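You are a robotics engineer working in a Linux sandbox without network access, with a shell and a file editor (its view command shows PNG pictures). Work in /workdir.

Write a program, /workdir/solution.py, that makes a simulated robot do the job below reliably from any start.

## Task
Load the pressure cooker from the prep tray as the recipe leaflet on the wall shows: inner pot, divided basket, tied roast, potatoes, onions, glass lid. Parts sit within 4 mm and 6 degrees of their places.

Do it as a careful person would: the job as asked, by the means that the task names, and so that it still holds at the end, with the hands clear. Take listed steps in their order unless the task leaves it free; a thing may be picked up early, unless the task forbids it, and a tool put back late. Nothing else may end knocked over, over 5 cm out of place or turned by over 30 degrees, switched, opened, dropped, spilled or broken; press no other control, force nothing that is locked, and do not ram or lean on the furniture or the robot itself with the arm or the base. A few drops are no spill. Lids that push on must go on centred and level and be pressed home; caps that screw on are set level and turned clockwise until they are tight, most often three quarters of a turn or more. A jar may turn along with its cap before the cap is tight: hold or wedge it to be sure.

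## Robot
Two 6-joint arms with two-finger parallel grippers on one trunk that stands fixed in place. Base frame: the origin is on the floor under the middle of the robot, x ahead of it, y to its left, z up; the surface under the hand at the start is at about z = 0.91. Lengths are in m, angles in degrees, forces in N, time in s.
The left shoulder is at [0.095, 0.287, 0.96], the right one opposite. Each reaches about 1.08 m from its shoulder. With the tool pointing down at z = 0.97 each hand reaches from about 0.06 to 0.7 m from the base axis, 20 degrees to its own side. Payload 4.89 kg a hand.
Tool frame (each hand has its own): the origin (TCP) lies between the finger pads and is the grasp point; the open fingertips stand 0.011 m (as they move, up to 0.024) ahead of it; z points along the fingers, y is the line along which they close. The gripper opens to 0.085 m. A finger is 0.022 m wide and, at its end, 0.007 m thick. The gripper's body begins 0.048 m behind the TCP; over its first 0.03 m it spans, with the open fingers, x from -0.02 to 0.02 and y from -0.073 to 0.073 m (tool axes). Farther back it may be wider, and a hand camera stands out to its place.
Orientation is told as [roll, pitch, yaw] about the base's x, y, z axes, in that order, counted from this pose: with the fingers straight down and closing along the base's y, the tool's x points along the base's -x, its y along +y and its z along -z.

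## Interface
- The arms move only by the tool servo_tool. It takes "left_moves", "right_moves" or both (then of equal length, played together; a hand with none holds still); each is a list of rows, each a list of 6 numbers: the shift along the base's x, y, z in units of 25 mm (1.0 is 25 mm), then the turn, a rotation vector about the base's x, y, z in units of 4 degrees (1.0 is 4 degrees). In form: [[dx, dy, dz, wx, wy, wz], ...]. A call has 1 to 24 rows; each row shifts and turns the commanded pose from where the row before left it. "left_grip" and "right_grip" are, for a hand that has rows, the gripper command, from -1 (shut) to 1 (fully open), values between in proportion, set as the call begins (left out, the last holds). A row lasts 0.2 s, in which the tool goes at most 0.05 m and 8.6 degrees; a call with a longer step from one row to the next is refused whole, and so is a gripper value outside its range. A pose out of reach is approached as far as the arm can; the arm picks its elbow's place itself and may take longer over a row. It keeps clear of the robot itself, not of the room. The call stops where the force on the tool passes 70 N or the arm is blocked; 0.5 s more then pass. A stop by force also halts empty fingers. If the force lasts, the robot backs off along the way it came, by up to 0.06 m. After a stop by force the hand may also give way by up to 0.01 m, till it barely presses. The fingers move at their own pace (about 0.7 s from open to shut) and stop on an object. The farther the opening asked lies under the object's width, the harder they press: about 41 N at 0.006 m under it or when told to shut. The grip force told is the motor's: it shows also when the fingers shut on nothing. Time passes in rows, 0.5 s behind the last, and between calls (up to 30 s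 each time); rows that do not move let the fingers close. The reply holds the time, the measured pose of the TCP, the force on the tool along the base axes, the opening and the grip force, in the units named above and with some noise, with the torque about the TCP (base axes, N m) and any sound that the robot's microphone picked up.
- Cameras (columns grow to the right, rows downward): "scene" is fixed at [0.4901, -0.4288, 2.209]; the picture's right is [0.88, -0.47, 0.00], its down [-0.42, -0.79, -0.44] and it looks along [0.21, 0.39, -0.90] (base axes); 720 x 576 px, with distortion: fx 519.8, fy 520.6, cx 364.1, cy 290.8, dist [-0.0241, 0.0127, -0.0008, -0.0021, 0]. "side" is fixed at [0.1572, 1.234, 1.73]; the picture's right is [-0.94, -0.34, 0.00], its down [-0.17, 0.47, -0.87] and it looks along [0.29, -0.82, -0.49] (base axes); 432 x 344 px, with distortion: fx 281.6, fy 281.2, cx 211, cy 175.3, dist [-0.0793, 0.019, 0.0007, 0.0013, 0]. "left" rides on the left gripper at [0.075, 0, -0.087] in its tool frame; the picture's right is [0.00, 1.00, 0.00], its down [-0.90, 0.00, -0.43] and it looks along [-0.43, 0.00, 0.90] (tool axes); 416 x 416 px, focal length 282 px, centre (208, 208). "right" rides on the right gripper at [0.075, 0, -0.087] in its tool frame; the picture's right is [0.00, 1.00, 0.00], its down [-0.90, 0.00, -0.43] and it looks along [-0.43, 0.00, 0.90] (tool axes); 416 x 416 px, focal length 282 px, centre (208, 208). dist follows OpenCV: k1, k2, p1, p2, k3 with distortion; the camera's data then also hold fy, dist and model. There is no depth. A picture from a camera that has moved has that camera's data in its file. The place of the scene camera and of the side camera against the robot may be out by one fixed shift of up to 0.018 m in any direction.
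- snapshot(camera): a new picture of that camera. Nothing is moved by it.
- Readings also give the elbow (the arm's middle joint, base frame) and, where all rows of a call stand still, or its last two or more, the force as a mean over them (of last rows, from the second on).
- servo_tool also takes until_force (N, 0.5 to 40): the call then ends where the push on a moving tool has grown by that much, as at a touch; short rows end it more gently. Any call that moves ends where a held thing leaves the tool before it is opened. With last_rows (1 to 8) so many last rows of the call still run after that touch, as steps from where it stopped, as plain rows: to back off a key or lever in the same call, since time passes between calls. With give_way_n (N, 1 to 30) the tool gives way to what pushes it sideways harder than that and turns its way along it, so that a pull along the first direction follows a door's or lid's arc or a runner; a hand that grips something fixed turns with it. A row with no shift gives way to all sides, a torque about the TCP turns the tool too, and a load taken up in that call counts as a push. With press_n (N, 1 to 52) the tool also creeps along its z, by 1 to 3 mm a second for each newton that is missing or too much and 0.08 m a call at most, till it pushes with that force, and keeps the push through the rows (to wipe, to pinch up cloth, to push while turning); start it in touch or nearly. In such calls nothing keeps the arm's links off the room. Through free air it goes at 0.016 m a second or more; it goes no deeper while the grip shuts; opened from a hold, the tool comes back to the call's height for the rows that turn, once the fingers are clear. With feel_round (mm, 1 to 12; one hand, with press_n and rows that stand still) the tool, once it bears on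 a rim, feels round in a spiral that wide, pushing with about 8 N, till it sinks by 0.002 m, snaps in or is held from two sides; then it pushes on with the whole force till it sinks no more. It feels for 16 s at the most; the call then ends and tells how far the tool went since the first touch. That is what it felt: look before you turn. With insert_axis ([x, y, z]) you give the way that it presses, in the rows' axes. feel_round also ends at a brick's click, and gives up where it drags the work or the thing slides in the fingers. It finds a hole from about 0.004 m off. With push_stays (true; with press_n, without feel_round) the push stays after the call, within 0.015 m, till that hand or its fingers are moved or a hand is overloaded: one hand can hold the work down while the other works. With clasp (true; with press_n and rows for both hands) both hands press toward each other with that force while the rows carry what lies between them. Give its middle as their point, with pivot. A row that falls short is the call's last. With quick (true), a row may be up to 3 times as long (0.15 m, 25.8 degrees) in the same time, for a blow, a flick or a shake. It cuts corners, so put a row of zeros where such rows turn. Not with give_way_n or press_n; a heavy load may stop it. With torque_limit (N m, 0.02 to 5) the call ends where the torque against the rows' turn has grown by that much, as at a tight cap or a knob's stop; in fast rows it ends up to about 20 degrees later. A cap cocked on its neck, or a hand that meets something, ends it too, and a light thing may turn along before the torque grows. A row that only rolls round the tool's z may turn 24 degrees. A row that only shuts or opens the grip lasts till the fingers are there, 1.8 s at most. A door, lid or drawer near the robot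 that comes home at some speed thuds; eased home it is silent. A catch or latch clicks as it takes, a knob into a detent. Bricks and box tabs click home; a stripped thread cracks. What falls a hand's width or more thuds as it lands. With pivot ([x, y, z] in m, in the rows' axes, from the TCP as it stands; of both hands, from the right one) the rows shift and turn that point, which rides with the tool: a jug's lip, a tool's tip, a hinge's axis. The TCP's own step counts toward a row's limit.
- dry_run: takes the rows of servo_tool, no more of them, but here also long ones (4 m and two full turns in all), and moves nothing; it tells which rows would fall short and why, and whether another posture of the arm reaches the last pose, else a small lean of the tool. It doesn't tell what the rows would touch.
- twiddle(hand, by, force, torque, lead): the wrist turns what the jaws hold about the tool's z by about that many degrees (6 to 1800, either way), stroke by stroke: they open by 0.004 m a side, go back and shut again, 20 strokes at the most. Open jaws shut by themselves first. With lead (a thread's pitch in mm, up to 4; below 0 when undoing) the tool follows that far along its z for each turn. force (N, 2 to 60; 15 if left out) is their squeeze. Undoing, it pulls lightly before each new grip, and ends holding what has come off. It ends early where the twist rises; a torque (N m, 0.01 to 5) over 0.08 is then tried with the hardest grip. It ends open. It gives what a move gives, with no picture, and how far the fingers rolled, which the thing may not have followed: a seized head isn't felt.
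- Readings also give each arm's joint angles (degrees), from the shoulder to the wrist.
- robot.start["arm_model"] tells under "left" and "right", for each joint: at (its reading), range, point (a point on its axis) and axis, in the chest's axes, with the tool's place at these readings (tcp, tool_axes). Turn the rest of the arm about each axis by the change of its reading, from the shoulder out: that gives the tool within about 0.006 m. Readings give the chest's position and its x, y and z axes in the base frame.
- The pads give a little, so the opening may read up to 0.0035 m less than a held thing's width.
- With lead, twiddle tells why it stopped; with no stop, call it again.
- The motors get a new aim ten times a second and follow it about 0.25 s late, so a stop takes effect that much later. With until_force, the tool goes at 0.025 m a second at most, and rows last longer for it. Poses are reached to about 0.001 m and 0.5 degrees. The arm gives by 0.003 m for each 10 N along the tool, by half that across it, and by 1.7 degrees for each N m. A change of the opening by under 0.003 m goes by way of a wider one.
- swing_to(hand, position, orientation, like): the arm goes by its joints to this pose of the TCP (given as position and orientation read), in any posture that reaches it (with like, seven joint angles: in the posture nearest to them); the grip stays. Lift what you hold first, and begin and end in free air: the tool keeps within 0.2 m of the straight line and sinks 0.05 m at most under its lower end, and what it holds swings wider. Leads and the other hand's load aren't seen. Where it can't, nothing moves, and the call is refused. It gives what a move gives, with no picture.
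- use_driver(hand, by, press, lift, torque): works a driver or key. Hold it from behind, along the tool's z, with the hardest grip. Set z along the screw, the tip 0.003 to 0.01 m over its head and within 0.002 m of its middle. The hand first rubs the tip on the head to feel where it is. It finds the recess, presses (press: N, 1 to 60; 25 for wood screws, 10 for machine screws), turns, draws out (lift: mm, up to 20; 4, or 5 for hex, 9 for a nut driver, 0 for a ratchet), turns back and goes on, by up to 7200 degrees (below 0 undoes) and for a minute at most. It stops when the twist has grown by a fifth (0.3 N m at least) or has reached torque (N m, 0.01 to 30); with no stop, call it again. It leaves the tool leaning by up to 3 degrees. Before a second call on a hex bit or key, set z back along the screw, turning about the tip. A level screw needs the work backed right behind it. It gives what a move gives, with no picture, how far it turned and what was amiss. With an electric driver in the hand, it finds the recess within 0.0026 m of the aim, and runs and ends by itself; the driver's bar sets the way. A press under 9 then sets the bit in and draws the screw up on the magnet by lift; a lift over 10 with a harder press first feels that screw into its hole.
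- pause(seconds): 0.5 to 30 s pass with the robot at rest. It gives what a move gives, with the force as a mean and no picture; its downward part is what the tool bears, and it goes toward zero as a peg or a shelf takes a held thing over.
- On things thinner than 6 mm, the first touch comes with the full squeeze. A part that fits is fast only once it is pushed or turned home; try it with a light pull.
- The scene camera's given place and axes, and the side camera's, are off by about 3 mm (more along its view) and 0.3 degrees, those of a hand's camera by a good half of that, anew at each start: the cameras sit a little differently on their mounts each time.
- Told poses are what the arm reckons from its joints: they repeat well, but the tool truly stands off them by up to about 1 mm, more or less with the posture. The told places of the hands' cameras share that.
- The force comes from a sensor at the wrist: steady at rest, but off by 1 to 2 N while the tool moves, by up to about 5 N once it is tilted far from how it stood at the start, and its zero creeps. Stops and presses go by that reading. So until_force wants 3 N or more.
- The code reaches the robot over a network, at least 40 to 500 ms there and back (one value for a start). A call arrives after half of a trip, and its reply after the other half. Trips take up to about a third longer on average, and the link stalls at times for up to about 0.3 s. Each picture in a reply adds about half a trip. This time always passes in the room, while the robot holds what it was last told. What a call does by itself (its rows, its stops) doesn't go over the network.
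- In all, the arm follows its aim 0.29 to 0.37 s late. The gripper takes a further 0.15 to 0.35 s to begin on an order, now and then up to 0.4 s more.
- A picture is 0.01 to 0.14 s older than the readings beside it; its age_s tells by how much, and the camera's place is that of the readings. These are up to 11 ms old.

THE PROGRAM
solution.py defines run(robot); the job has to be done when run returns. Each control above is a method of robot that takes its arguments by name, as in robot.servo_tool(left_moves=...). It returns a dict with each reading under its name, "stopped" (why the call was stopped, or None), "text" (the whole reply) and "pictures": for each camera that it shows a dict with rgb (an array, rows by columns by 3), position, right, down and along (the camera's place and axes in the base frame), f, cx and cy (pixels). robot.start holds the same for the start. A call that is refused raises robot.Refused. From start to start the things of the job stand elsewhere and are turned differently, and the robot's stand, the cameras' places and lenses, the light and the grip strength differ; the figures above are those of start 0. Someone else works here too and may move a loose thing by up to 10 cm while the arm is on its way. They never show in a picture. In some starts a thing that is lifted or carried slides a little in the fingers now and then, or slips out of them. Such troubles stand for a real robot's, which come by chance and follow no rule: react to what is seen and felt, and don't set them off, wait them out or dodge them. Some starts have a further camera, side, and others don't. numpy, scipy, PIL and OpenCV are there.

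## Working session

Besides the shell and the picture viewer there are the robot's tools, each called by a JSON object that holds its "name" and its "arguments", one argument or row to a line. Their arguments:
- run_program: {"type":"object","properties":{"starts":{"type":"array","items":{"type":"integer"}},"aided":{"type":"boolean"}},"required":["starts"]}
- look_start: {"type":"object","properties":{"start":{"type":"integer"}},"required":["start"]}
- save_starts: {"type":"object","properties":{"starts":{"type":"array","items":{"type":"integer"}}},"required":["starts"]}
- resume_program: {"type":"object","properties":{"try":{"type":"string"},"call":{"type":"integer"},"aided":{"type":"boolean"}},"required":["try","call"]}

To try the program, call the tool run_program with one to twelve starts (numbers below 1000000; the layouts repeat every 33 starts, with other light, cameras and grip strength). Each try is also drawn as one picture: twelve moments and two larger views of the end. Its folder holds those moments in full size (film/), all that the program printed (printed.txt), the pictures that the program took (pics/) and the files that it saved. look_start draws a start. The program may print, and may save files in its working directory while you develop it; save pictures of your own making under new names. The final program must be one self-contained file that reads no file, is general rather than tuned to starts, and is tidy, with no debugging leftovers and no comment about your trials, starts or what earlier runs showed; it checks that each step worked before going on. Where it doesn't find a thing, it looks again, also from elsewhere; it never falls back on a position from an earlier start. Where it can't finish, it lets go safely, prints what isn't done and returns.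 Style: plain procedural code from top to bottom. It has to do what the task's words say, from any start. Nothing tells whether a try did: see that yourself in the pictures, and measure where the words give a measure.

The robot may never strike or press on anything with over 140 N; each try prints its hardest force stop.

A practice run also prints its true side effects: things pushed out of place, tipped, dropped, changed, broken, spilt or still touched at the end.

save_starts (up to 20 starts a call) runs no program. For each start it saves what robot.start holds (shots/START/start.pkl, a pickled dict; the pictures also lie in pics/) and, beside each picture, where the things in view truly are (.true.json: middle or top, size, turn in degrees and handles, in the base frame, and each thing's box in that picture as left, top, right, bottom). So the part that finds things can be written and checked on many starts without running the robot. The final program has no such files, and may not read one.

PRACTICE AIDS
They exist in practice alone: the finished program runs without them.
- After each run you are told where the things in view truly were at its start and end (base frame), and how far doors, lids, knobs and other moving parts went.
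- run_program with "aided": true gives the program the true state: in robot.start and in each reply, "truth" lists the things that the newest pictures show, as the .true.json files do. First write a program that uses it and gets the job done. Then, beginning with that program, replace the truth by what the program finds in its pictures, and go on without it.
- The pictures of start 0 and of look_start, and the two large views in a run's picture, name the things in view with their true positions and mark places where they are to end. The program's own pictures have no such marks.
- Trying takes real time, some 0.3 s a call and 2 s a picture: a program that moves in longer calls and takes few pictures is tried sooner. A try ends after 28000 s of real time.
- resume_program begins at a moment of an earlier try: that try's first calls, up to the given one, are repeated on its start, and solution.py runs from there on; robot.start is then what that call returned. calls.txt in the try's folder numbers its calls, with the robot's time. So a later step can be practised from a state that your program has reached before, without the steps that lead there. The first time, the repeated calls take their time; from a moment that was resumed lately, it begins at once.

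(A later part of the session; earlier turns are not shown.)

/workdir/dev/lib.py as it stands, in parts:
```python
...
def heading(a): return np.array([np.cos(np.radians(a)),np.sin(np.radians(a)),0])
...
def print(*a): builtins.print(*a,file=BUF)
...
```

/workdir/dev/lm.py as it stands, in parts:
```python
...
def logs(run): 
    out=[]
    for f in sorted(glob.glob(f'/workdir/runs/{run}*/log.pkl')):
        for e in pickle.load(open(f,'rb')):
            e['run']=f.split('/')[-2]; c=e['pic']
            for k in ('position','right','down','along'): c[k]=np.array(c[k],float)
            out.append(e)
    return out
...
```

{"name": "run_program", "arguments": {
  "starts": [8,3,24,21,0,13],
  "aided": true
}}

```text
start 8: the program ran to its end; ended at 119 s after 106 calls; force stops 0; side effects: none; picture: runs/013_start8/film.png
truly, at the start (base frame, m): inner pot middle [0.528, 0.451, 0.992], turned -83.0 degrees; roasting basket middle [0.508, 0.097, 0.979], turned -90.0 degrees; basket divider middle [0.509, -0.043, 0.955], turned -90.0 degrees; basket divider middle [0.509, -0.088, 0.955], turned -90.0 degrees; tied roast middle [0.509, -0.161, 0.942], turned 2.0 degrees; red potato middle [0.465, -0.246, 0.935], turned -90.0 degrees; white onion middle [0.555, -0.245, 0.936], turned -90.0 degrees; red potato middle [0.472, -0.45, 0.931], turned -170.0 degrees; white onion middle [0.585, -0.46, 0.932], turned -1.0 degrees; glass lid middle [0.804, 0.406, 0.935], turned -90.0 degrees; plus key middle [0.657, 0.072, 1.068], slid to -0.0 (shut 0.0, open 0.002); minus key middle [0.66, 0.159, 1.068], slid to -0.0 (shut 0.0, open 0.002); meat key middle [0.658, 0.116, 1.022], slid to -0.0 (shut 0.0, open 0.002); steam key middle [0.657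, 0.08, 1.022], slid to -0.0 (shut 0.0, open 0.002); rice key middle [0.66, 0.151, 1.022], slid to -0.0 (shut 0.0, open 0.002); slow key middle [0.658, 0.116, 0.993], slid to -0.0 (shut 0.0, open 0.002)
truly, at the end (base frame, m): inner pot middle [0.812, 0.11, 1.078], turned -81.0 degrees; roasting basket middle [0.508, 0.097, 0.979], turned -90.0 degrees; basket divider middle [0.509, -0.043, 0.955], turned -90.0 degrees; basket divider middle [0.509, -0.088, 0.955], turned -90.0 degrees; tied roast middle [0.509, -0.161, 0.942], turned 2.0 degrees; red potato middle [0.465, -0.246, 0.935], turned -90.0 degrees; white onion middle [0.555, -0.245, 0.936], turned -90.0 degrees; red potato middle [0.472, -0.45, 0.931], turned -170.0 degrees; white onion middle [0.585, -0.46, 0.932], turned -1.0 degrees; glass lid middle [0.804, 0.406, 0.935], turned -90.0 degrees; meat key middle [0.658, 0.116, 1.022], slid to -0.0 (shut 0.0, open 0.002); steam key middle [0.657, 0.08, 1.022], slid to -0.0 (shut 0.0, open 0.002); rice key middle [0.66, 0.151, 1.022], slid to -0.0 (shut 0.0, open 0.002); slow key middle [0.658, 0.116, 0.993], slid to -0.0 (shut 0.0, open 0.002); warm key middle [0.657, 0.08, 0.993], slid to -0.0 (shut 0.0, open 0.002); sear key middle [0.66, 0.151, 0.993], slid to -0.0 (shut 0.0, open 0.002)
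truly, parts that move: plus key slides from 0 (shut) to 2 (open) mm: -0 at the start, -0 to -0 on the way, -0 at the end; minus key slides from 0 (shut) to 2 (open) mm: -0 at the start, -0 to -0 on the way, -0 at the end; meat key slides from 0 (shut) to 2 (open) mm: -0 at the start, -0 to -0 on the way, -0 at the end; steam key slides from 0 (shut) to 2 (open) mm: -0 at the start, -0 to -0 on the way, -0 at the end; rice key slides from 0 (shut) to 2 (open) mm: -0 at the start, -0 to -0 on the way, -0 at the end; slow key slides from 0 (shut) to 2 (open) mm: -0 at the start, -0 to -0 on the way, -0 at the end; box near outer flap turns from 0 (shut) to 150 (open) degrees: 6.4 at the start, 6.4 to 6.4 on the way, 6.4 at the end; box front inner flap turns from 0 (shut) to 150 (open) degrees: -0 at the start, -0 to -0 on the way, -0 at the end

start 3: the program ran to its end; ended at 130 s after 93 calls; force stops 0; side effects: none; picture: runs/013_start3/film.png
truly, at the start (base frame, m): inner pot middle [0.48, 0.415, 0.992], turned -82.0 degrees; roasting basket middle [0.418, 0.085, 0.979], turned 24.0 degrees; basket divider middle [0.45, -0.063, 0.955], turned -90.0 degrees; basket divider middle [0.45, -0.108, 0.955], turned -90.0 degrees; tied roast middle [0.45, -0.181, 0.942], turned 2.0 degrees; red potato middle [0.405, -0.266, 0.935], turned -90.0 degrees; white onion middle [0.495, -0.265, 0.936], turned -90.0 degrees; red potato middle [0.524, -0.476, 0.931], turned -32.0 degrees; white onion middle [0.496, -0.333, 0.936], turned -20.0 degrees; glass lid middle [0.754, 0.356, 0.935], turned -90.0 degrees; minus key middle [0.61, 0.109, 1.068], slid to -0.0 (shut 0.0, open 0.002); plus key middle [0.607, 0.022, 1.068], slid to -0.0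 (shut 0.0, open 0.002); rice key middle [0.61, 0.101, 1.022], slid to -0.0 (shut 0.0, open 0.002); meat key middle [0.608, 0.066, 1.022], slid to -0.0 (shut 0.0, open 0.002); steam key middle [0.607, 0.03, 1.022], slid to -0.0 (shut 0.0, open 0.002); sear key middle [0.61, 0.101, 0.993], slid to -0.0 (shut 0.0, open 0.002)
truly, at the end (base frame, m): inner pot middle [0.762, 0.06, 1.078], turned -82.0 degrees; roasting basket middle [0.418, 0.085, 0.979], turned 24.0 degrees; basket divider middle [0.45, -0.063, 0.955], turned -90.0 degrees; basket divider middle [0.45, -0.108, 0.955], turned -90.0 degrees; tied roast middle [0.45, -0.181, 0.942], turned 2.0 degrees; red potato middle [0.405, -0.266, 0.935], turned -90.0 degrees; white onion middle [0.495, -0.265, 0.936], turned -90.0 degrees; red potato middle [0.524, -0.476, 0.931], turned -32.0 degrees; white onion middle [0.496, -0.333, 0.936], turned -20.0 degrees; glass lid middle [0.754, 0.356, 0.935], turned -90.0 degrees; meat key middle [0.608, 0.066, 1.022], slid to -0.0 (shut 0.0, open 0.002); steam key middle [0.607, 0.03, 1.022], slid to -0.0 (shut 0.0, open 0.002); rice key middle [0.61, 0.101, 1.022], slid to -0.0 (shut 0.0, open 0.002); slow key middle [0.608, 0.066, 0.993], slid to -0.0 (shut 0.0, open 0.002); warm key middle [0.607, 0.03, 0.993], slid to -0.0 (shut 0.0, open 0.002); sear key middle [0.61, 0.101, 0.993], slid to -0.0 (shut 0.0, open 0.002)
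truly, parts that move: minus key slides from 0 (shut) to 2 (open) mm: -0 at the start, -0 to -0 on the way, -0 at the end; plus key slides from 0 (shut) to 2 (open) mm: -0 at the start, -0 to -0 on the way, -0 at the end; rice key slides from 0 (shut) to 2 (open) mm: -0 at the start, -0 to -0 on the way, -0 at the end; meat key slides from 0 (shut) to 2 (open) mm: -0 at the start, -0 to -0 on the way, -0 at the end; steam key slides from 0 (shut) to 2 (open) mm: -0 at the start, -0 to -0 on the way, -0 at the end; sear key slides from 0 (shut) to 2 (open) mm: -0 at the start, -0 to -0 on the way, -0 at the end; box near outer flap turns from 0 (shut) to 150 (open) degrees: 6.4 at the start, 6.4 to 6.4 on the way, 6.4 at the end; box front inner flap turns from 0 (shut) to 150 (open) degrees: -0 at the start, -0 to -0 on the way, -0 at the end

start 24: the program ran to its end; ended at 161 s after 109 calls; force stops 0; side effects: none; picture: runs/013_start24/film.png
truly, at the start (base frame, m): inner pot middle [0.428, 0.459, 0.992], turned -175.0 degrees; roasting basket middle [0.46, 0.143, 0.977], turned -80.0 degrees; basket divider middle [0.465, -0.095, 0.955], turned -90.0 degrees; basket divider middle [0.465, -0.14, 0.955], turned -90.0 degrees; tied roast middle [0.465, -0.213, 0.942], turned 2.0 degrees; red potato middle [0.42, -0.297, 0.935], turned -90.0 degrees; white onion middle [0.522, -0.51, 0.932], turned 121.0 degrees; red potato middle [0.427, -0.519, 0.931], turned -171.0 degrees; white onion middle [0.532, -0.317, 0.936], turned 142.0 degrees; glass lid middle [0.754, 0.356, 0.935], turned -90.0 degrees; plus key middle [0.607, 0.022, 1.068], slid to -0.0 (shut 0.0, open 0.002); minus key middle [0.61, 0.109, 1.068], slid to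 -0.0 (shut 0.0, open 0.002); steam key middle [0.607, 0.03, 1.022], slid to -0.0 (shut 0.0, open 0.002); meat key middle [0.608, 0.066, 1.022], slid to -0.0 (shut 0.0, open 0.002); rice key middle [0.61, 0.101, 1.022], slid to -0.0 (shut 0.0, open 0.002); warm key middle [0.607, 0.03, 0.993], slid to -0.0 (shut 0.0, open 0.002)
truly, at the end (base frame, m): inner pot middle [0.763, 0.061, 1.078], turned -171.0 degrees; roasting basket middle [0.46, 0.143, 0.977], turned -80.0 degrees; basket divider middle [0.465, -0.095, 0.955], turned -90.0 degrees; basket divider middle [0.465, -0.14, 0.955], turned -90.0 degrees; tied roast middle [0.465, -0.213, 0.942], turned 2.0 degrees; red potato middle [0.42, -0.297, 0.935], turned -90.0 degrees; white onion middle [0.522, -0.51, 0.932], turned 121.0 degrees; red potato middle [0.427, -0.519, 0.931], turned -171.0 degrees; white onion middle [0.532, -0.317, 0.936], turned 142.0 degrees; glass lid middle [0.754, 0.356, 0.935], turned -90.0 degrees; rice key middle [0.609, 0.101, 1.022], slid to -0.0 (shut 0.0, open 0.002); pressure cooker middle [0.765, 0.06, 1.031], turned -92.0 degrees; cancel key middle [0.609, 0.091, 0.961], slid to -0.0 (shut 0.0, open 0.002); prep tray middle [0.465, -0.125, 0.921], turned -90.0 degrees
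truly, parts that move: plus key slides from 0 (shut) to 2 (open) mm: -0 at the start, -0 to -0 on the way, -0 at the end; minus key slides from 0 (shut) to 2 (open) mm: -0 at the start, -0 to -0 on the way, -0 at the end; steam key slides from 0 (shut) to 2 (open) mm: -0 at the start, -0 to -0 on the way, -0 at the end; meat key slides from 0 (shut) to 2 (open) mm: -0 at the start, -0 to -0 on the way, -0 at the end; rice key slides from 0 (shut) to 2 (open) mm: -0 at the start, -0 to -0 on the way, -0 at the end; warm key slides from 0 (shut) to 2 (open) mm: -0 at the start, -0 to -0 on the way, -0 at the end; box near outer flap turns from 0 (shut) to 150 (open) degrees: 6.4 at the start, 6.4 to 6.4 on the way, 6.4 at the end; box front inner flap turns from 0 (shut) to 150 (open) degrees: -0 at the start, -0 to -0 on the way, -0 at the end

start 21: the program ran to its end; ended at 121 s after 92 calls; force stops 0; side effects: none; picture: runs/013_start21/film.png
truly, at the start (base frame, m): inner pot middle [0.53, 0.465, 0.992], turned -82.0 degrees; roasting basket middle [0.482, 0.218, 0.977], turned -91.0 degrees; basket divider middle [0.515, -0.045, 0.955], turned -90.0 degrees; basket divider middle [0.515, -0.09, 0.955], turned -90.0 degrees; tied roast middle [0.515, -0.163, 0.942], turned 2.0 degrees; red potato middle [0.47, -0.247, 0.935], turned -90.0 degrees; white onion middle [0.56, -0.247, 0.936], turned -90.0 degrees; red potato middle [0.469, -0.426, 0.931], turned -68.0 degrees; white onion middle [0.56, -0.315, 0.936], turned -20.0 degrees; glass lid middle [0.804, 0.406, 0.935], turned -90.0 degrees; minus key middle [0.66, 0.159, 1.068], slid to -0.0 (shut 0.0, open 0.002); plus key middle [0.657, 0.072, 1.068], slid to -0.0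 (shut 0.0, open 0.002); prep tray middle [0.515, -0.075, 0.921], turned -90.0 degrees; meat key middle [0.658, 0.116, 1.022], slid to -0.0 (shut 0.0, open 0.002); rice key middle [0.66, 0.151, 1.022], slid to -0.0 (shut 0.0, open 0.002); steam key middle [0.657, 0.08, 1.022], slid to -0.0 (shut 0.0, open 0.002)
truly, at the end (base frame, m): inner pot middle [0.813, 0.112, 1.078], turned -81.0 degrees; roasting basket middle [0.482, 0.218, 0.977], turned -91.0 degrees; basket divider middle [0.515, -0.045, 0.955], turned -90.0 degrees; basket divider middle [0.515, -0.09, 0.955], turned -90.0 degrees; tied roast middle [0.515, -0.163, 0.942], turned 2.0 degrees; red potato middle [0.47, -0.247, 0.935], turned -90.0 degrees; white onion middle [0.56, -0.247, 0.936], turned -90.0 degrees; red potato middle [0.469, -0.426, 0.931], turned -68.0 degrees; white onion middle [0.56, -0.315, 0.936], turned -20.0 degrees; glass lid middle [0.804, 0.406, 0.935], turned -90.0 degrees; meat key middle [0.658, 0.116, 1.022], slid to -0.0 (shut 0.0, open 0.002); steam key middle [0.657, 0.08, 1.022], slid to -0.0 (shut 0.0, open 0.002); rice key middle [0.66, 0.151, 1.022], slid to -0.0 (shut 0.0, open 0.002); slow key middle [0.658, 0.116, 0.993], slid to -0.0 (shut 0.0, open 0.002); warm key middle [0.657, 0.08, 0.993], slid to -0.0 (shut 0.0, open 0.002); sear key middle [0.66, 0.151, 0.993], slid to -0.0 (shut 0.0, open 0.002)
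truly, parts that move: minus key slides from 0 (shut) to 2 (open) mm: -0 at the start, -0 to -0 on the way, -0 at the end; plus key slides from 0 (shut) to 2 (open) mm: -0 at the start, -0 to -0 on the way, -0 at the end; meat key slides from 0 (shut) to 2 (open) mm: -0 at the start, -0 to -0 on the way, -0 at the end; rice key slides from 0 (shut) to 2 (open) mm: -0 at the start, -0 to -0 on the way, -0 at the end; steam key slides from 0 (shut) to 2 (open) mm: -0 at the start, -0 to -0 on the way, -0 at the end; slow key slides from 0 (shut) to 2 (open) mm: -0 at the start, -0 to -0 on the way, -0 at the end; box near outer flap turns from 0 (shut) to 150 (open) degrees: 6.4 at the start, 6.4 to 6.4 on the way, 6.4 at the end; box front inner flap turns from 0 (shut) to 150 (open) degrees: -0 at the start, -0 to -0 on the way, -0 at the end

start 0: the program ran to its end; ended at 172 s after 109 calls; force stops 0; side effects: none; picture: runs/013_start0/film.png
truly, at the start (base frame, m): inner pot middle [0.426, 0.654, 0.992], turned -82.0 degrees; roasting basket middle [0.394, 0.347, 0.979], turned 97.0 degrees; basket divider middle [0.404, 0.161, 0.955], turned -90.0 degrees; basket divider middle [0.404, 0.116, 0.955], turned -90.0 degrees; tied roast middle [0.403, 0.043, 0.942], turned 2.0 degrees; red potato middle [0.358, -0.041, 0.935], turned -90.0 degrees; white onion middle [0.448, -0.042, 0.936], turned -90.0 degrees; red potato middle [0.358, -0.109, 0.935], turned -40.0 degrees; white onion middle [0.434, -0.257, 0.932], turned -104.0 degrees; glass lid middle [0.704, 0.606, 0.935], turned -90.0 degrees; minus key middle [0.56, 0.359, 1.068], slid to -0.0 (shut 0.0, open 0.002); plus key middle [0.557, 0.272, 1.068], slid to -0.0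 (shut 0.0, open 0.002); rice key middle [0.56, 0.351, 1.022], slid to -0.0 (shut 0.0, open 0.002); meat key middle [0.558, 0.316, 1.022], slid to -0.0 (shut 0.0, open 0.002); steam key middle [0.557, 0.28, 1.022], slid to -0.0 (shut 0.0, open 0.002); sear key middle [0.56, 0.351, 0.993], slid to -0.0 (shut 0.0, open 0.002)
truly, at the end (base frame, m): inner pot middle [0.713, 0.312, 1.078], turned -81.0 degrees; roasting basket middle [0.394, 0.347, 0.979], turned 97.0 degrees; basket divider middle [0.404, 0.161, 0.955], turned -90.0 degrees; basket divider middle [0.404, 0.116, 0.955], turned -90.0 degrees; tied roast middle [0.403, 0.043, 0.942], turned 2.0 degrees; red potato middle [0.358, -0.041, 0.935], turned -90.0 degrees; white onion middle [0.448, -0.042, 0.936], turned -90.0 degrees; red potato middle [0.358, -0.109, 0.935], turned -40.0 degrees; white onion middle [0.434, -0.257, 0.932], turned -104.0 degrees; glass lid middle [0.704, 0.606, 0.935], turned -90.0 degrees; pressure cooker middle [0.715, 0.31, 1.031], turned -92.0 degrees; prep tray middle [0.404, 0.132, 0.921], turned -90.0 degrees
truly, parts that move: minus key slides from 0 (shut) to 2 (open) mm: -0 at the start, -0 to -0 on the way, -0 at the end; plus key slides from 0 (shut) to 2 (open) mm: -0 at the start, -0 to -0 on the way, -0 at the end; rice key slides from 0 (shut) to 2 (open) mm: -0 at the start, -0 to -0 on the way, -0 at the end; meat key slides from 0 (shut) to 2 (open) mm: -0 at the start, -0 to -0 on the way, -0 at the end; steam key slides from 0 (shut) to 2 (open) mm: -0 at the start, -0 to -0 on the way, -0 at the end; sear key slides from 0 (shut) to 2 (open) mm: -0 at the start, -0 to -0 on the way, -0 at the end; pot sensor slides from 0 (shut) to 4 (open) mm: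 -0 at the start, -0 to 4 on the way, 4 at the end; box near outer flap turns from 0 (shut) to 150 (open) degrees: 6.4 at the start, 6.4 to 6.4 on the way, 6.4 at the end

start 13: the program ran to its end; ended at 145 s after 110 calls; force stops 0; side effects: none; picture: runs/013_start13/film.png
truly, at the start (base frame, m): inner pot middle [0.48, 0.745, 0.992], turned 173.0 degrees; roasting basket middle [0.475, 0.469, 0.977], turned 94.0 degrees; basket divider middle [0.465, 0.255, 0.955], turned -90.0 degrees; basket divider middle [0.465, 0.21, 0.955], turned -90.0 degrees; tied roast middle [0.465, 0.137, 0.942], turned 2.0 degrees; red potato middle [0.42, 0.053, 0.935], turned -90.0 degrees; white onion middle [0.51, 0.053, 0.936], turned -90.0 degrees; red potato middle [0.387, -0.117, 0.932], turned 107.0 degrees; white onion middle [0.515, -0.106, 0.932], turned 2.0 degrees; glass lid middle [0.755, 0.706, 0.935], turned -90.0 degrees; prep tray middle [0.465, 0.225, 0.921], turned -90.0 degrees; rice paddle middle [0.618, -0.013, 0.915], turned -87.0 degrees; plus key middle [0.607, 0.371, 1.068], slid to -0.0 (shut 0.0, open 0.002); minus key middle [0.61, 0.459, 1.068], slid to -0.0 (shut 0.0, open 0.002); steam key middle [0.607, 0.379, 1.022], slid to -0.0 (shut 0.0, open 0.002); meat key middle [0.608, 0.415, 1.022], slid to -0.0 (shut 0.0, open 0.002)
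truly, at the end (base frame, m): inner pot middle [0.763, 0.41, 1.078], turned 171.0 degrees; roasting basket middle [0.475, 0.469, 0.977], turned 94.0 degrees; basket divider middle [0.465, 0.255, 0.955], turned -90.0 degrees; basket divider middle [0.465, 0.21, 0.955], turned -90.0 degrees; tied roast middle [0.465, 0.137, 0.942], turned 2.0 degrees; red potato middle [0.42, 0.053, 0.935], turned -90.0 degrees; white onion middle [0.51, 0.053, 0.936], turned -90.0 degrees; red potato middle [0.387, -0.117, 0.932], turned 107.0 degrees; white onion middle [0.515, -0.106, 0.932], turned 2.0 degrees; glass lid middle [0.755, 0.706, 0.935], turned -90.0 degrees; meat key middle [0.608, 0.415, 1.022], slid to -0.0 (shut 0.0, open 0.002); steam key middle [0.607, 0.379, 1.022], slid to -0.0 (shut 0.0, open 0.002); rice key middle [0.61, 0.451, 1.022], slid to -0.0 (shut 0.0, open 0.002); warm key middle [0.607, 0.379, 0.993], slid to -0.0 (shut 0.0, open 0.002); pressure cooker middle [0.765, 0.41, 1.031], turned -92.0 degrees; start key middle [0.607, 0.389, 0.961], slid to -0.0 (shut 0.0, open 0.002)
truly, parts that move: plus key slides from 0 (shut) to 2 (open) mm: -0 at the start, -0 to -0 on the way, -0 at the end; minus key slides from 0 (shut) to 2 (open) mm: -0 at the start, -0 to -0 on the way, -0 at the end; steam key slides from 0 (shut) to 2 (open) mm: -0 at the start, -0 to -0 on the way, -0 at the end; meat key slides from 0 (shut) to 2 (open) mm: -0 at the start, -0 to -0 on the way, -0 at the end; rice key slides from 0 (shut) to 2 (open) mm: -0 at the start, -0 to -0 on the way, -0 at the end; warm key slides from 0 (shut) to 2 (open) mm: -0 at the start, -0 to -0 on the way, -0 at the end; pot sensor slides from 0 (shut) to 4 (open) mm: -0 at the start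, -0 to -0 on the way, -0 at the end; box near outer flap turns from 0 (shut) to 150 (open) degrees: 6.4 at the start, 6.4 to 6.4 on the way, 6.4 at the end
```

```bash
cd /workdir; grep DRY runs/013_start24/notes.txt | cut -c1-330; for s in 8 3 24 21 0 13; do echo == $s; grep -v -e DRY -e TRUE -e before -e '^ ' -e 'pot held' -e 'pot shut' runs/013_start$s/notes.txt | sed -e 's/ F .*o / /' -e 's/ p \[.*\] w/ w/' -e 's/\[-*[0-9.]*, -*[0-9.]*, [0-9.]*\] \[\]//' | tr -s ' ' | tr '\n' '|' ; echo; done; grep -A 14 placed runs/013_start8/notes.txt | cut -c1-170
```

```text
DRY 0 0.21346070770962022 {'stopped': None, 'text': 'every row is in reach'}
== 8
pot over pot [ 0. -1. 91.] tilt 0 w 0.0109 21.2 |pot in pot [ 1. 0. -35.] tilt 0 w 0.0109 21.0 |open pot [ 6. -1. -73.] tilt 0 w 0.0144 1.6 |open pot [ 6. -1. -74.] tilt 0 w 0.0164 0.1 |open pot [ 6. -1. -74.] tilt 0 w 0.0207 0.0 |open pot [ 6. -1. -74.] tilt 0 w 0.0238 0.1 |open pot [ 6. -1. -74.] tilt 0 w 0.0277 0.0 |open pot [ 6. -1. -74.] tilt 0 w 0.0312 0.1 |open pot [ 6. -1. -74.] tilt 0 w 0.0343 0.1 |open pot [ 6. -1. -74.] tilt 0 w 0.0382 0.0 |placed pot [ 6. -1. -74.] tilt 0 w 0.0382 0.1 |after pot [ -3. -1. -74.] tilt 0 w 0.0296 0.0 |after pot [ -4. 1. -74.] tilt 0 w 0.0304 0.1 |after pot [ -2. 1. -74.] tilt 0 w 0.0304 0.0 |after pot [ 1. -4. -74.] tilt 0 w 0.0304 0.1 |after pot [ -3. 0. -74.] tilt 0 w 0.0304 0.1 |
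== 3
pot over pot [ 0. 1. 94.] tilt 1 w 0.0104 26.3 |pot in pot [ 1. 0. -31.] tilt 1 w 0.0104 25.9 |open pot [ 3. -2. -74.] tilt 0 w 0.0404 0.1 |placed pot [ 3. -2. -74.] tilt 0 w 0.04 0.0 |after pot [ -3. 0. -74.] tilt 0 w 0.0304 0.1 |after pot [ -5. 0. -74.] tilt 0 w 0.0304 0.1 |after pot [ -2. 2. -74.] tilt 0 w 0.0304 0.1 |after pot [ 2. -4. -74.] tilt 0 w 0.0304 0.0 |after pot [ -3. 0. -74.] tilt 0 w 0.0304 0.1 |
== 24
pot over pot [ 0. 1. 96.] tilt 1 w 0.0108 39.3 |pot in pot [ 1. 0. -31.] tilt 1 w 0.0108 39.2 |open pot [ 5. -1. -72.] tilt 1 w 0.0137 0.9 |open pot [ 5. -1. -72.] tilt 1 w 0.0168 0.1 |open pot [ 4. -1. -73.] tilt 0 w 0.0204 0.0 |open pot [ 4. -1. -74.] tilt 0 w 0.0236 0.0 |open pot [ 4. -1. -74.] tilt 0 w 0.0276 0.1 |open pot [ 4. -1. -74.] tilt 0 w 0.0312 0.1 |open pot [ 4. -1. -74.] tilt 0 w 0.0343 0.1 |open pot [ 4. -1. -74.] tilt 0 w 0.0384 0.0 |placed pot [ 4. -1. -74.] tilt 0 w 0.0384 0.0 |after pot [ -2. -1. -74.] tilt 0 w 0.0304 0.1 |after pot [ -4. 2. -74.] tilt 0 w 0.0304 0.1 |after pot [ -2. 0. -74.] tilt 0 w 0.0304 0.1 |after pot [ 2. -3. -74.] tilt 0 w 0.0304 0.0 |after pot [ -2. 1. -74.] tilt 0 w 0.0304 0.1 |
== 21
pot over pot [ 0. 0. 96.] tilt 1 w 0.0104 36.8 |pot in pot [ 1. -1. -31.] tilt 1 w 0.0104 36.9 |open pot [ -4. 0. -73.] tilt 0 w 0.04 0.0 |placed pot [ -5. 0. -74.] tilt 0 w 0.04 0.1 |after pot [ -2. -1. -74.] tilt 0 w 0.0304 0.1 |after pot [ -4. 1. -74.] tilt 0 w 0.0304 0.0 |after pot [ -2. 1. -74.] tilt 0 w 0.0304 0.1 |after pot [ 2. -5. -74.] tilt 0 w 0.0304 0.1 |after pot [ -2. 2. -74.] tilt 0 w 0.0304 0.1 |
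== 0
pot over pot [ 0. 1. 94.] tilt 1 w 0.0105 38.1 |pot in pot [ 1. 2. -29.] tilt 1 w 0.0105 38.4 |open pot [ 3. -1. -71.] tilt 1 w 0.0143 0.7 |open pot [ 3. -1. -72.] tilt 1 w 0.0171 0.0 |open pot [ 2. -1. -73.] tilt 1 w 0.0199 0.0 |open pot [ 2. -1. -73.] tilt 0 w 0.0241 0.0 |open pot [ 2. -1. -74.] tilt 0 w 0.0273 0.1 |open pot [ 2. -1. -74.] tilt 0 w 0.0315 0.0 |open pot [ 2. -1. -74.] tilt 0 w 0.0347 0.0 |open pot [ 2. -1. -74.] tilt 0 w 0.0385 0.0 |open pot [ 2. -1. -74.] tilt 0 w 0.0451 0.1 |placed pot [ 2. -1. -74.] tilt 0 w 0.0451 0.0 |after pot [ -2. 0. -74.] tilt 0 w 0.0304 0.1 |after pot [ -4. 2. -74.] tilt 0 w 0.0304 0.0 |after pot [ -2. 1. -74.] tilt 0 w 0.0304 0.0 |after pot [ 2. -4. -74.] tilt 0 w 0.0304 0.1 |after pot [ -2. 2. -74.] tilt 0 w 0.0304 0.1 |
== 13
pot over pot [ 0. 1. 95.] tilt 1 w 0.012 27.3 |pot in pot [ 1. 1. -40.] tilt 1 w 0.012 27.5 |open pot [ 4. 0. -71.] tilt 2 w 0.0136 1.4 |open pot [ 4. 0. -71.] tilt 1 w 0.0164 0.0 |open pot [ 3. 0. -72.] tilt 1 w 0.0208 0.0 |open pot [ 3. 0. -73.] tilt 0 w 0.0236 0.1 |open pot [ 2. 0. -74.] tilt 0 w 0.0281 0.4 |open pot [ 2. 0. -74.] tilt 0 w 0.032 0.0 |open pot [ 2. 0. -74.] tilt 0 w 0.0352 0.1 |open pot [ 2. 0. -74.] tilt 0 w 0.038 0.3 |open pot [ 2. 0. -74.] tilt 0 w 0.0448 0.0 |placed pot [ 2. 0. -74.] tilt 0 w 0.0448 0.2 |after pot [ -2. 0. -74.] tilt 0 w 0.0304 0.1 |after pot [ -4. 1. -74.] tilt 0 w 0.0304 0.0 |after pot [ -2. 1. -74.] tilt 0 w 0.0304 0.1 |after pot [ 2. -2. -74.] tilt 0 w 0.0304 0.1 |after pot [ -2. 0. -74.] tilt 0 w 0.0304 0.0 |
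placed pot [  6.  -1. -74.] tilt 0 p [-108.4   -4.2   53.6] w 0.0382 0.1 F [0.8, -0.4, 0.0] T 0.13 o [-11.5, 0.2, 89.7] []
before pot [  6.  -1. -74.] tilt 0 p [-108.4   -4.2   53.6] w 0.0382 0.1 F [0.8, -0.4, 0.0] T 0.13 o [-11.5, 0.2, 89.7] []
 grip pot [  4.  -1. -74.] tilt 0 p [-108.2   -1.1   26.9] w 0.0137 22.9 F [1.5, 0.3, 2.2] T 0.03 o [-0.4, 0.1, 90.1] []
 up pot [  4.  -2. -73.] tilt 0 p [-108.3   -1.8   28.1] w 0.0137 22.4 F [1.2, 0.7, -1.9] T 0.06 o [0.3, 0.0, 90.1] []
 moved pot [ -2.  -1. -73.] tilt 0 p [-113.7    0.3   28.5] w 0.0137 22.9 F [1.7, -1.4, -2.6] T 0.06 o [0.2, 0.2, 89.6] []
 down pot [ -3.  -1. -74.] tilt 0 p [-115.3   -0.1   26.9] w 0.0137 22.7 F [-1.9, -0.8, 2.4] T 0.03 o [-0.3, 0.0, 89.8] []
   asked [-6.  1.]
after pot [ -3.  -1. -74.] tilt 0 p [-114.6    0.5   25.9] w 0.0296 0.0 F [0.8, -0.2, 0.9] T 0.14 o [-0.3, 0.0, 90.3] []
before pot [ -3.  -1. -74.] tilt 0 p [-114.6    0.5   25.9] w 0.0296 0.0 F [0.8, -0.2, 0.9] T 0.14 o [-0.3, 0.0, 90.3] []
 grip pot [ -4.  -1. -74.] tilt 0 p [-116.5   -0.7   26.3] w 0.0137 22.6 F [1.6, -0.1, 0.7] T -0.03 o [0.1, 0.3, 89.8] []
 up pot [ -4.  -1. -73.] tilt 0 p [-116.1   -0.6   27.5] w 0.0137 23.0 F [1.7, -0.6, -3.7] T 0.06 o [-0.2, 0.1, 90.2] []
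 moved pot [ -4.   1. -72.] tilt 1 p [-116.5    2.4   28. ] w 0.0137 22.7 F [5.2, -3.6, -2.9] T 0.0 o [-0.1, 0.2, 89.9] []
 down pot [ -4.   1. -73.] tilt 1 p [-116.7    2.4   27.3] w 0.0137 22.7 F [5.2, -3.9, 1.6] T -0.05 o [-0.3, -0.1, 89.7] []
   asked [-1.  3.]
after pot [ -4.   1. -74.] tilt 0 p [-116.6    2.1   27.2] w 0.0304 0.1 F [0.4, -0.7, 1.2] T 0.05 o [-0.4, -0.2, 89.6] []
```

```bash
cd /workdir; ls runs/011_start4/film; python3 -c "
import cv2
im=cv2.imread('runs/011_start4/film.png'); print(im.shape)
"; cat dev/leaf2.py; ls view | head -50
```

```text
00_0s.png
01_25s.png
02_54s.png
03_77s.png
04_108s.png
05_141s.png
06_169s.png
07_211s.png
08_264s.png
09_330s.png
10_419s.png
11_501s.png
(1000, 1280, 3)
import sys,glob; sys.path.insert(0,'dev')
from cam import *
fs=sorted(f for f in glob.glob('runs/008_start10/pics/*.png') if '000_' not in f)[:14]
cs=[load(f) for f in fs]
# plane from the two groups
up=np.array([0.225,0,0.974]); rt=np.array([0,-1,0.])
def rect(c,P,up,half=0.05,n=1000):
    u=np.linspace(-half,half,n); U,V=np.meshgrid(u,u)
    X=np.array(P)+U[...,None]*rt-V[...,None]*up
    uv=proj(c,X).astype(np.float32)
    return cv2.remap(c['rgb'][:,:,::-1],uv[...,0],uv[...,1],cv2.INTER_LANCZOS4)
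def stack(idx,P):
    ims=[rect(cs[i],P,up).astype(np.float32) for i in idx]; out=ims[0].copy()
    g=lambda a:cv2.GaussianBlur(a.mean(2),(0,0),3)
    for im in ims[1:]:
        W=np.eye(3,dtype=np.float32)
        _,W=cv2.findTransformECC(g(ims[0]),g(im),W,cv2.MOTION_HOMOGRAPHY)
        out+=cv2.warpPerspective(im,W,(1000,1000),flags=cv2.INTER_CUBIC|cv2.WARP_INVERSE_MAP,borderMode=cv2.BORDER_REPLICATE)
    out/=len(ims); out=out+2*(out-cv2.GaussianBlur(out,(0,0),5))
    return np.clip(out,0,255).astype(np.uint8)
a=[stack(range(7),(1.038,-0.094,1.48)),stack(range(7,14),(1.038,-0.192,1.48))]
cv2.imwrite('view/p6.png',a[0]);cv2.imwrite('view/p7.png',a[1])
cv2.imwrite('view/b.png',np.hstack(a))
a.png
b.png
c.png
d.png
e.png
m0.png
m1.png
m2.png
p6.png
p7.png
```

View /workdir/runs/011_start4/film.png

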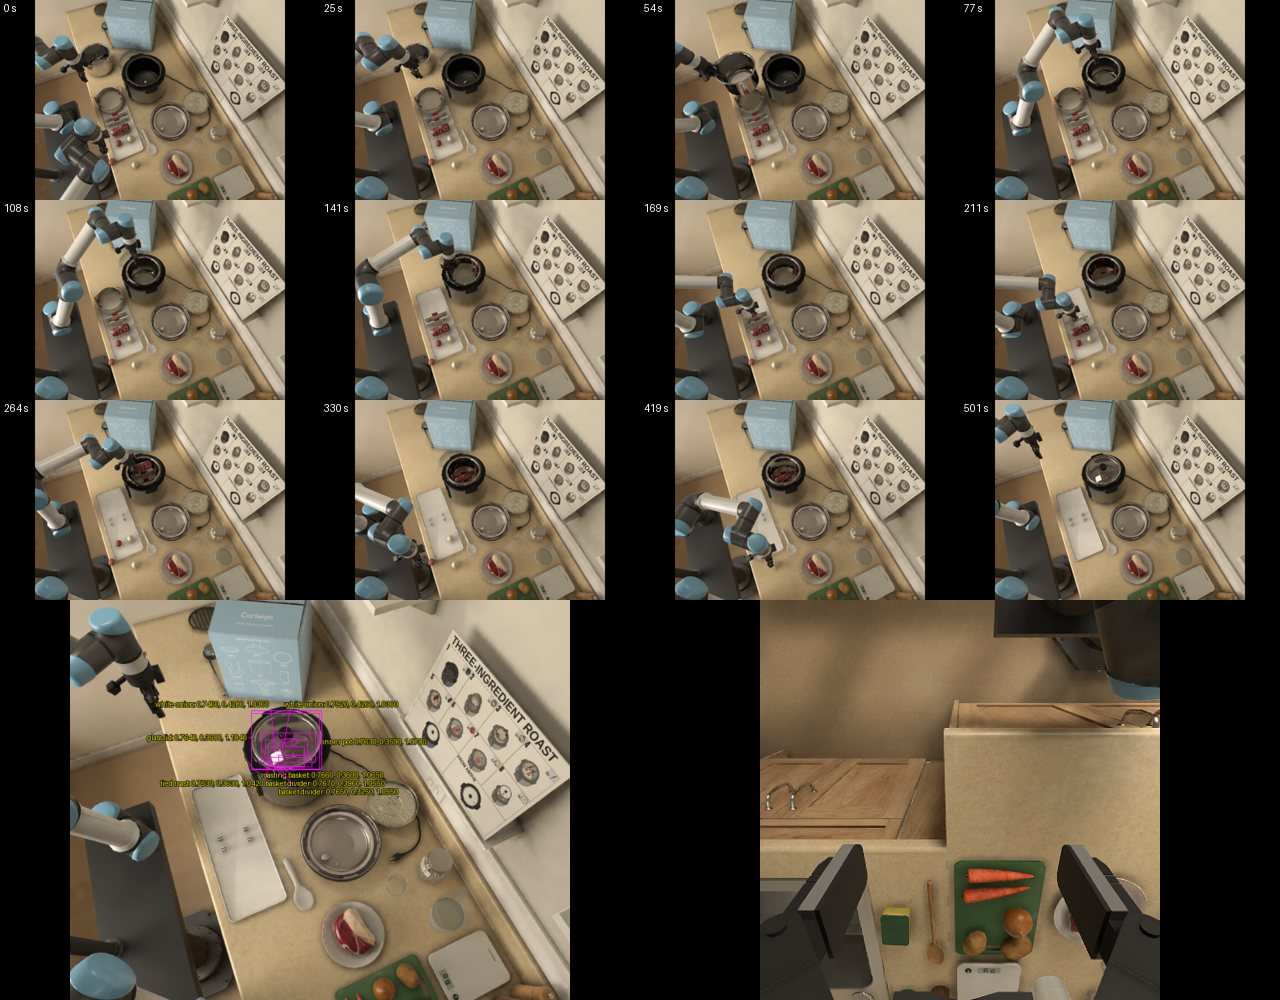

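```bash
cd /workdir; python3 -c "
import cv2,numpy as np
a=[cv2.imread(f'view/p{i}.png') for i in (6,7)]
cv2.imwrite('view/b.png',cv2.resize(np.hstack(a),None,fx=0.7,fy=0.7,interpolation=cv2.INTER_AREA))"
```

```text
(no output)
```

View /workdir/view/b.png

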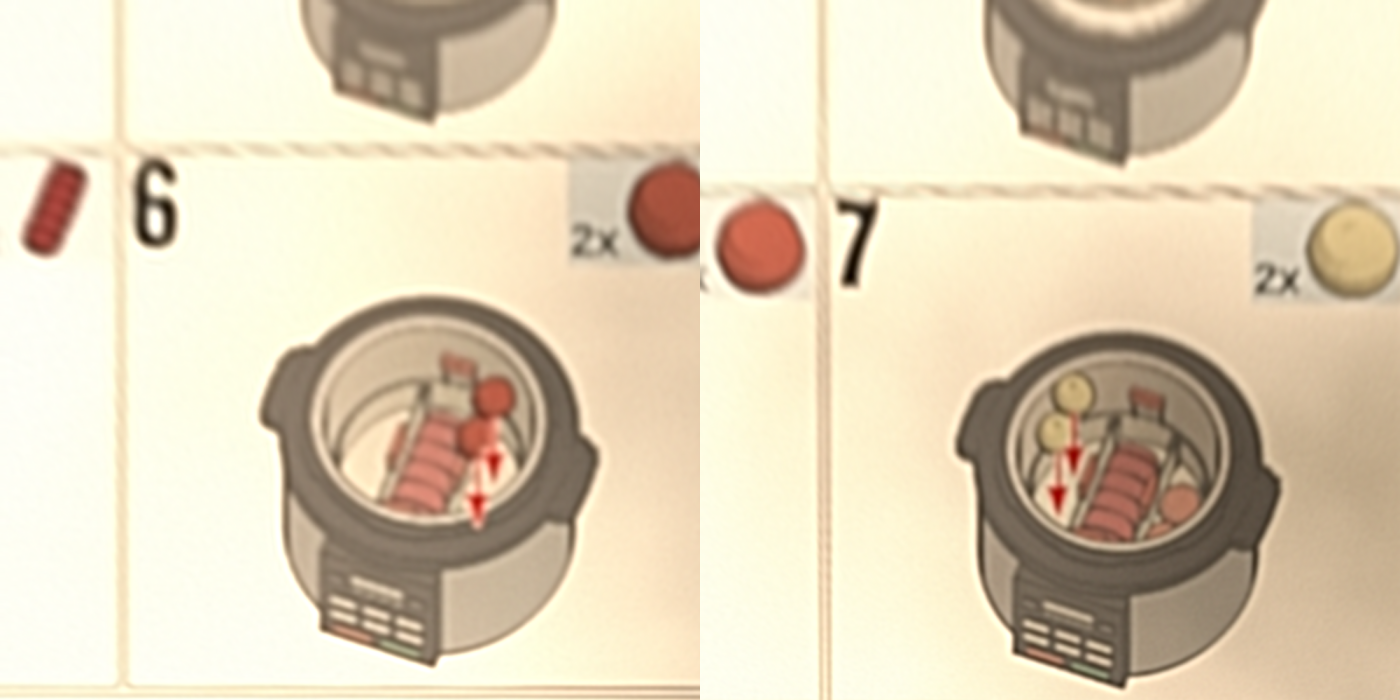

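```bash
cd /workdir; cat > dev/vegstat.py <<'E'
import sys; sys.path.insert(0,'/workdir/dev')
from lm import *
from lib import rpy,heading
E=logs(sys.argv[1]); last=None
for i,e in enumerate(E):
    if e['tag']=='veg in' and i+1<len(E):
        p=np.array(e['now']['left_position']); f=E[i+1]
        g=lambda e,n:[t for t in e['truth'] if t['name'] in n]
        v=min(g(e,('red potato','white onion')),key=lambda t:np.linalg.norm(t['centre']-p))
        b=g(f,('roasting basket',))[0]; ba=(b['yaw']+180)%180-90
        rel=lambda t:[round(float((np.array(t['centre'])-b['centre'])@heading(ba+k))*1000) for k in(0,90)]+[round(t['centre'][2]*1000)]
        w=[t for t in g(f,(v['name'],)) if t['centre'][2]>1]
        if e['run']!=last: print('\n',e['run'][4:],end=' '); last=e['run']
        print('|',v['name'][-6:-3],rel(v),v['tilt'],'>',' '.join(str(rel(t))+str(t['tilt']) for t in w),end=' ')
E
python3 dev/vegstat.py 011 | sed 's/, /,/g'; python3 dev/lm.py 011_start4 0.75 4 'veg in' 'veg placed'
```

```text
Traceback (most recent call last):
  File "/workdir/dev/vegstat.py", line 7, in <module>
    p=np.array(e['now']['left_position']); f=E[i+1]
               ~~~~~~~~^^^^^^^^^^^^^^^^^
KeyError: 'left_position'
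```

View /workdir/view/a.png

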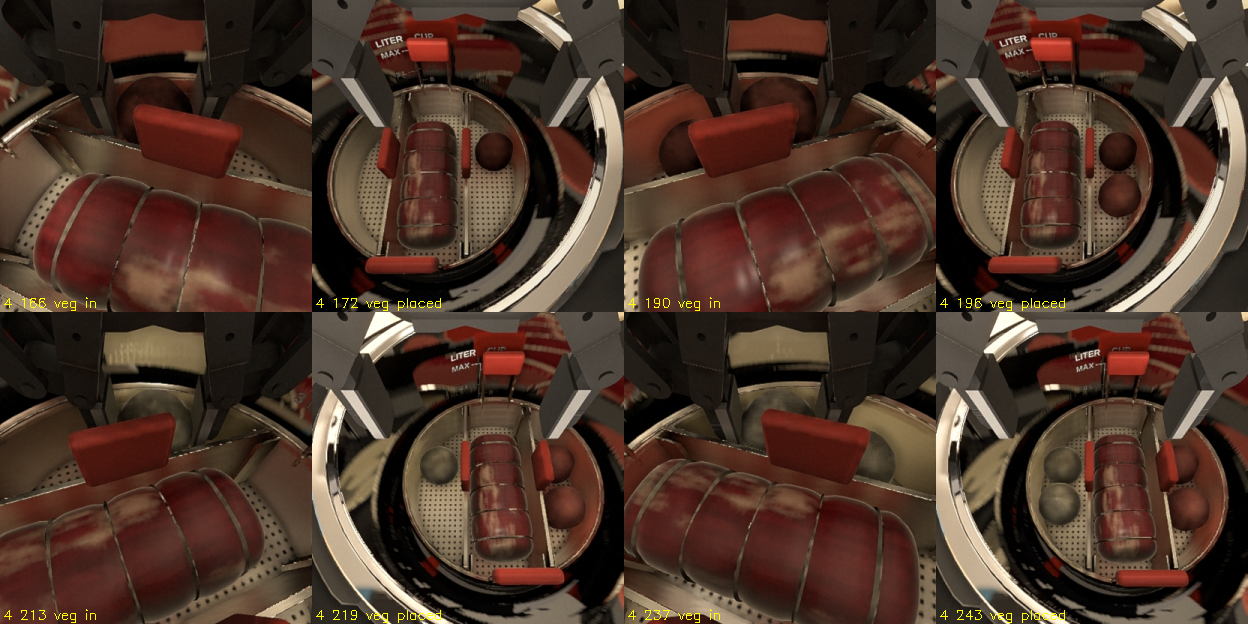

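```bash
cd /workdir; sed -i "s/p=np.array(e\['now'\]\['left_position'\])/p=e['pic']['position']+0.11*e['pic']['along']/" dev/vegstat.py; python3 dev/vegstat.py 011 | sed 's/, /,/g'; python3 - <<'E'
import sys; sys.path.insert(0,'dev')
from lm import *
E=logs('011_start4'); print(E[5]['now'])
E
```

```text
 start10 | pot [25,-63,1058] 8 > [24,-67,1035]0 | pot [-24,-64,1058] 8 > [26,-68,1035]0 [-26,-66,1035]0 |  on [25,63,1058] 9 > [23,67,1036]0 |  on [-24,63,1059] 7 > [26,68,1036]0 [-23,65,1036]0 
 start13 | pot [25,-63,1059] 11 > [30,-63,1035]0 | pot [-25,-61,1057] 120 > [30,-63,1035]0 [-16,-69,1036]81 |  on [26,63,1058] 8 > [24,67,1036]0 |  on [-25,63,1059] 8 > [24,67,1036]0 [-24,67,1036]0 
 start17 | pot [23,-61,1057] 8 > [22,-65,1035]0 | pot [-26,-61,1057] 9 > [22,-65,1035]0 [-30,-62,1035]0 |  on [25,63,1060] 7 > [23,66,1036]0 |  on [-24,65,1059] 7 > [26,67,1036]0 [-24,68,1036]0 
 start21 | pot [26,-66,1057] 9 > [22,-70,1035]0 | pot [-25,-65,1057] 148 > [24,-68,1035]0 [-27,-67,1035]150 |  on [24,62,1058] 9 > [24,68,1036]0 |  on [-27,63,1058] 8 > [25,68,1036]0 [-29,64,1036]0 
 start27 | pot [24,-63,1058] 8 > [23,-66,1035]0 | pot [-25,-63,1058] 66 > [26,-67,1035]0 [-22,-62,1035]70 |  on [26,63,1059] 8 > [24,67,1036]0 |  on [-25,64,1059] 8 > [24,67,1036]0 [-25,68,1036]0 
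 start3 | pot [25,-63,1058] 8 > [23,-66,1035]0 | pot [-26,-64,1057] 8 > [23,-66,1035]0 [-32,-64,1035]0 |  on [25,64,1058] 8 > [25,69,1036]0 |  on [-25,63,1058] 8 > [25,69,1036]0 [-28,59,1038]33 
 start31 | pot [25,-63,1057] 8 > [23,-66,1035]0 | pot [-25,-62,1055] 8 > [29,-65,1035]0 [-25,-65,1035]0 |  on [25,63,1058] 8 > [24,67,1036]0 |  on [-25,63,1058] 8 > [24,67,1036]0 [-24,67,1036]0 
 start4 | pot [25,-64,1059] 8 > [25,-68,1035]0 | pot [-26,-65,1059] 18 > [25,-68,1035]0 [-28,-67,1036]9 |  on [24,63,1059] 8 > [24,67,1036]0 |  on [-26,62,1058] 9 > [24,67,1036]0 [-22,67,1036]0 
 start6 | pot [24,-63,1057] 8 > [23,-66,1035]0 | pot [-25,-64,1058] 8 > [23,-66,1035]0 [-23,-67,1035]0 |  on [25,64,1058] 8 > [24,69,1036]0 |  on [-26,65,1059] 12 > [26,68,1036]0 [-27,66,1038]17 {'stopped': None, 'text': 'taken', 'taken': ''}
```

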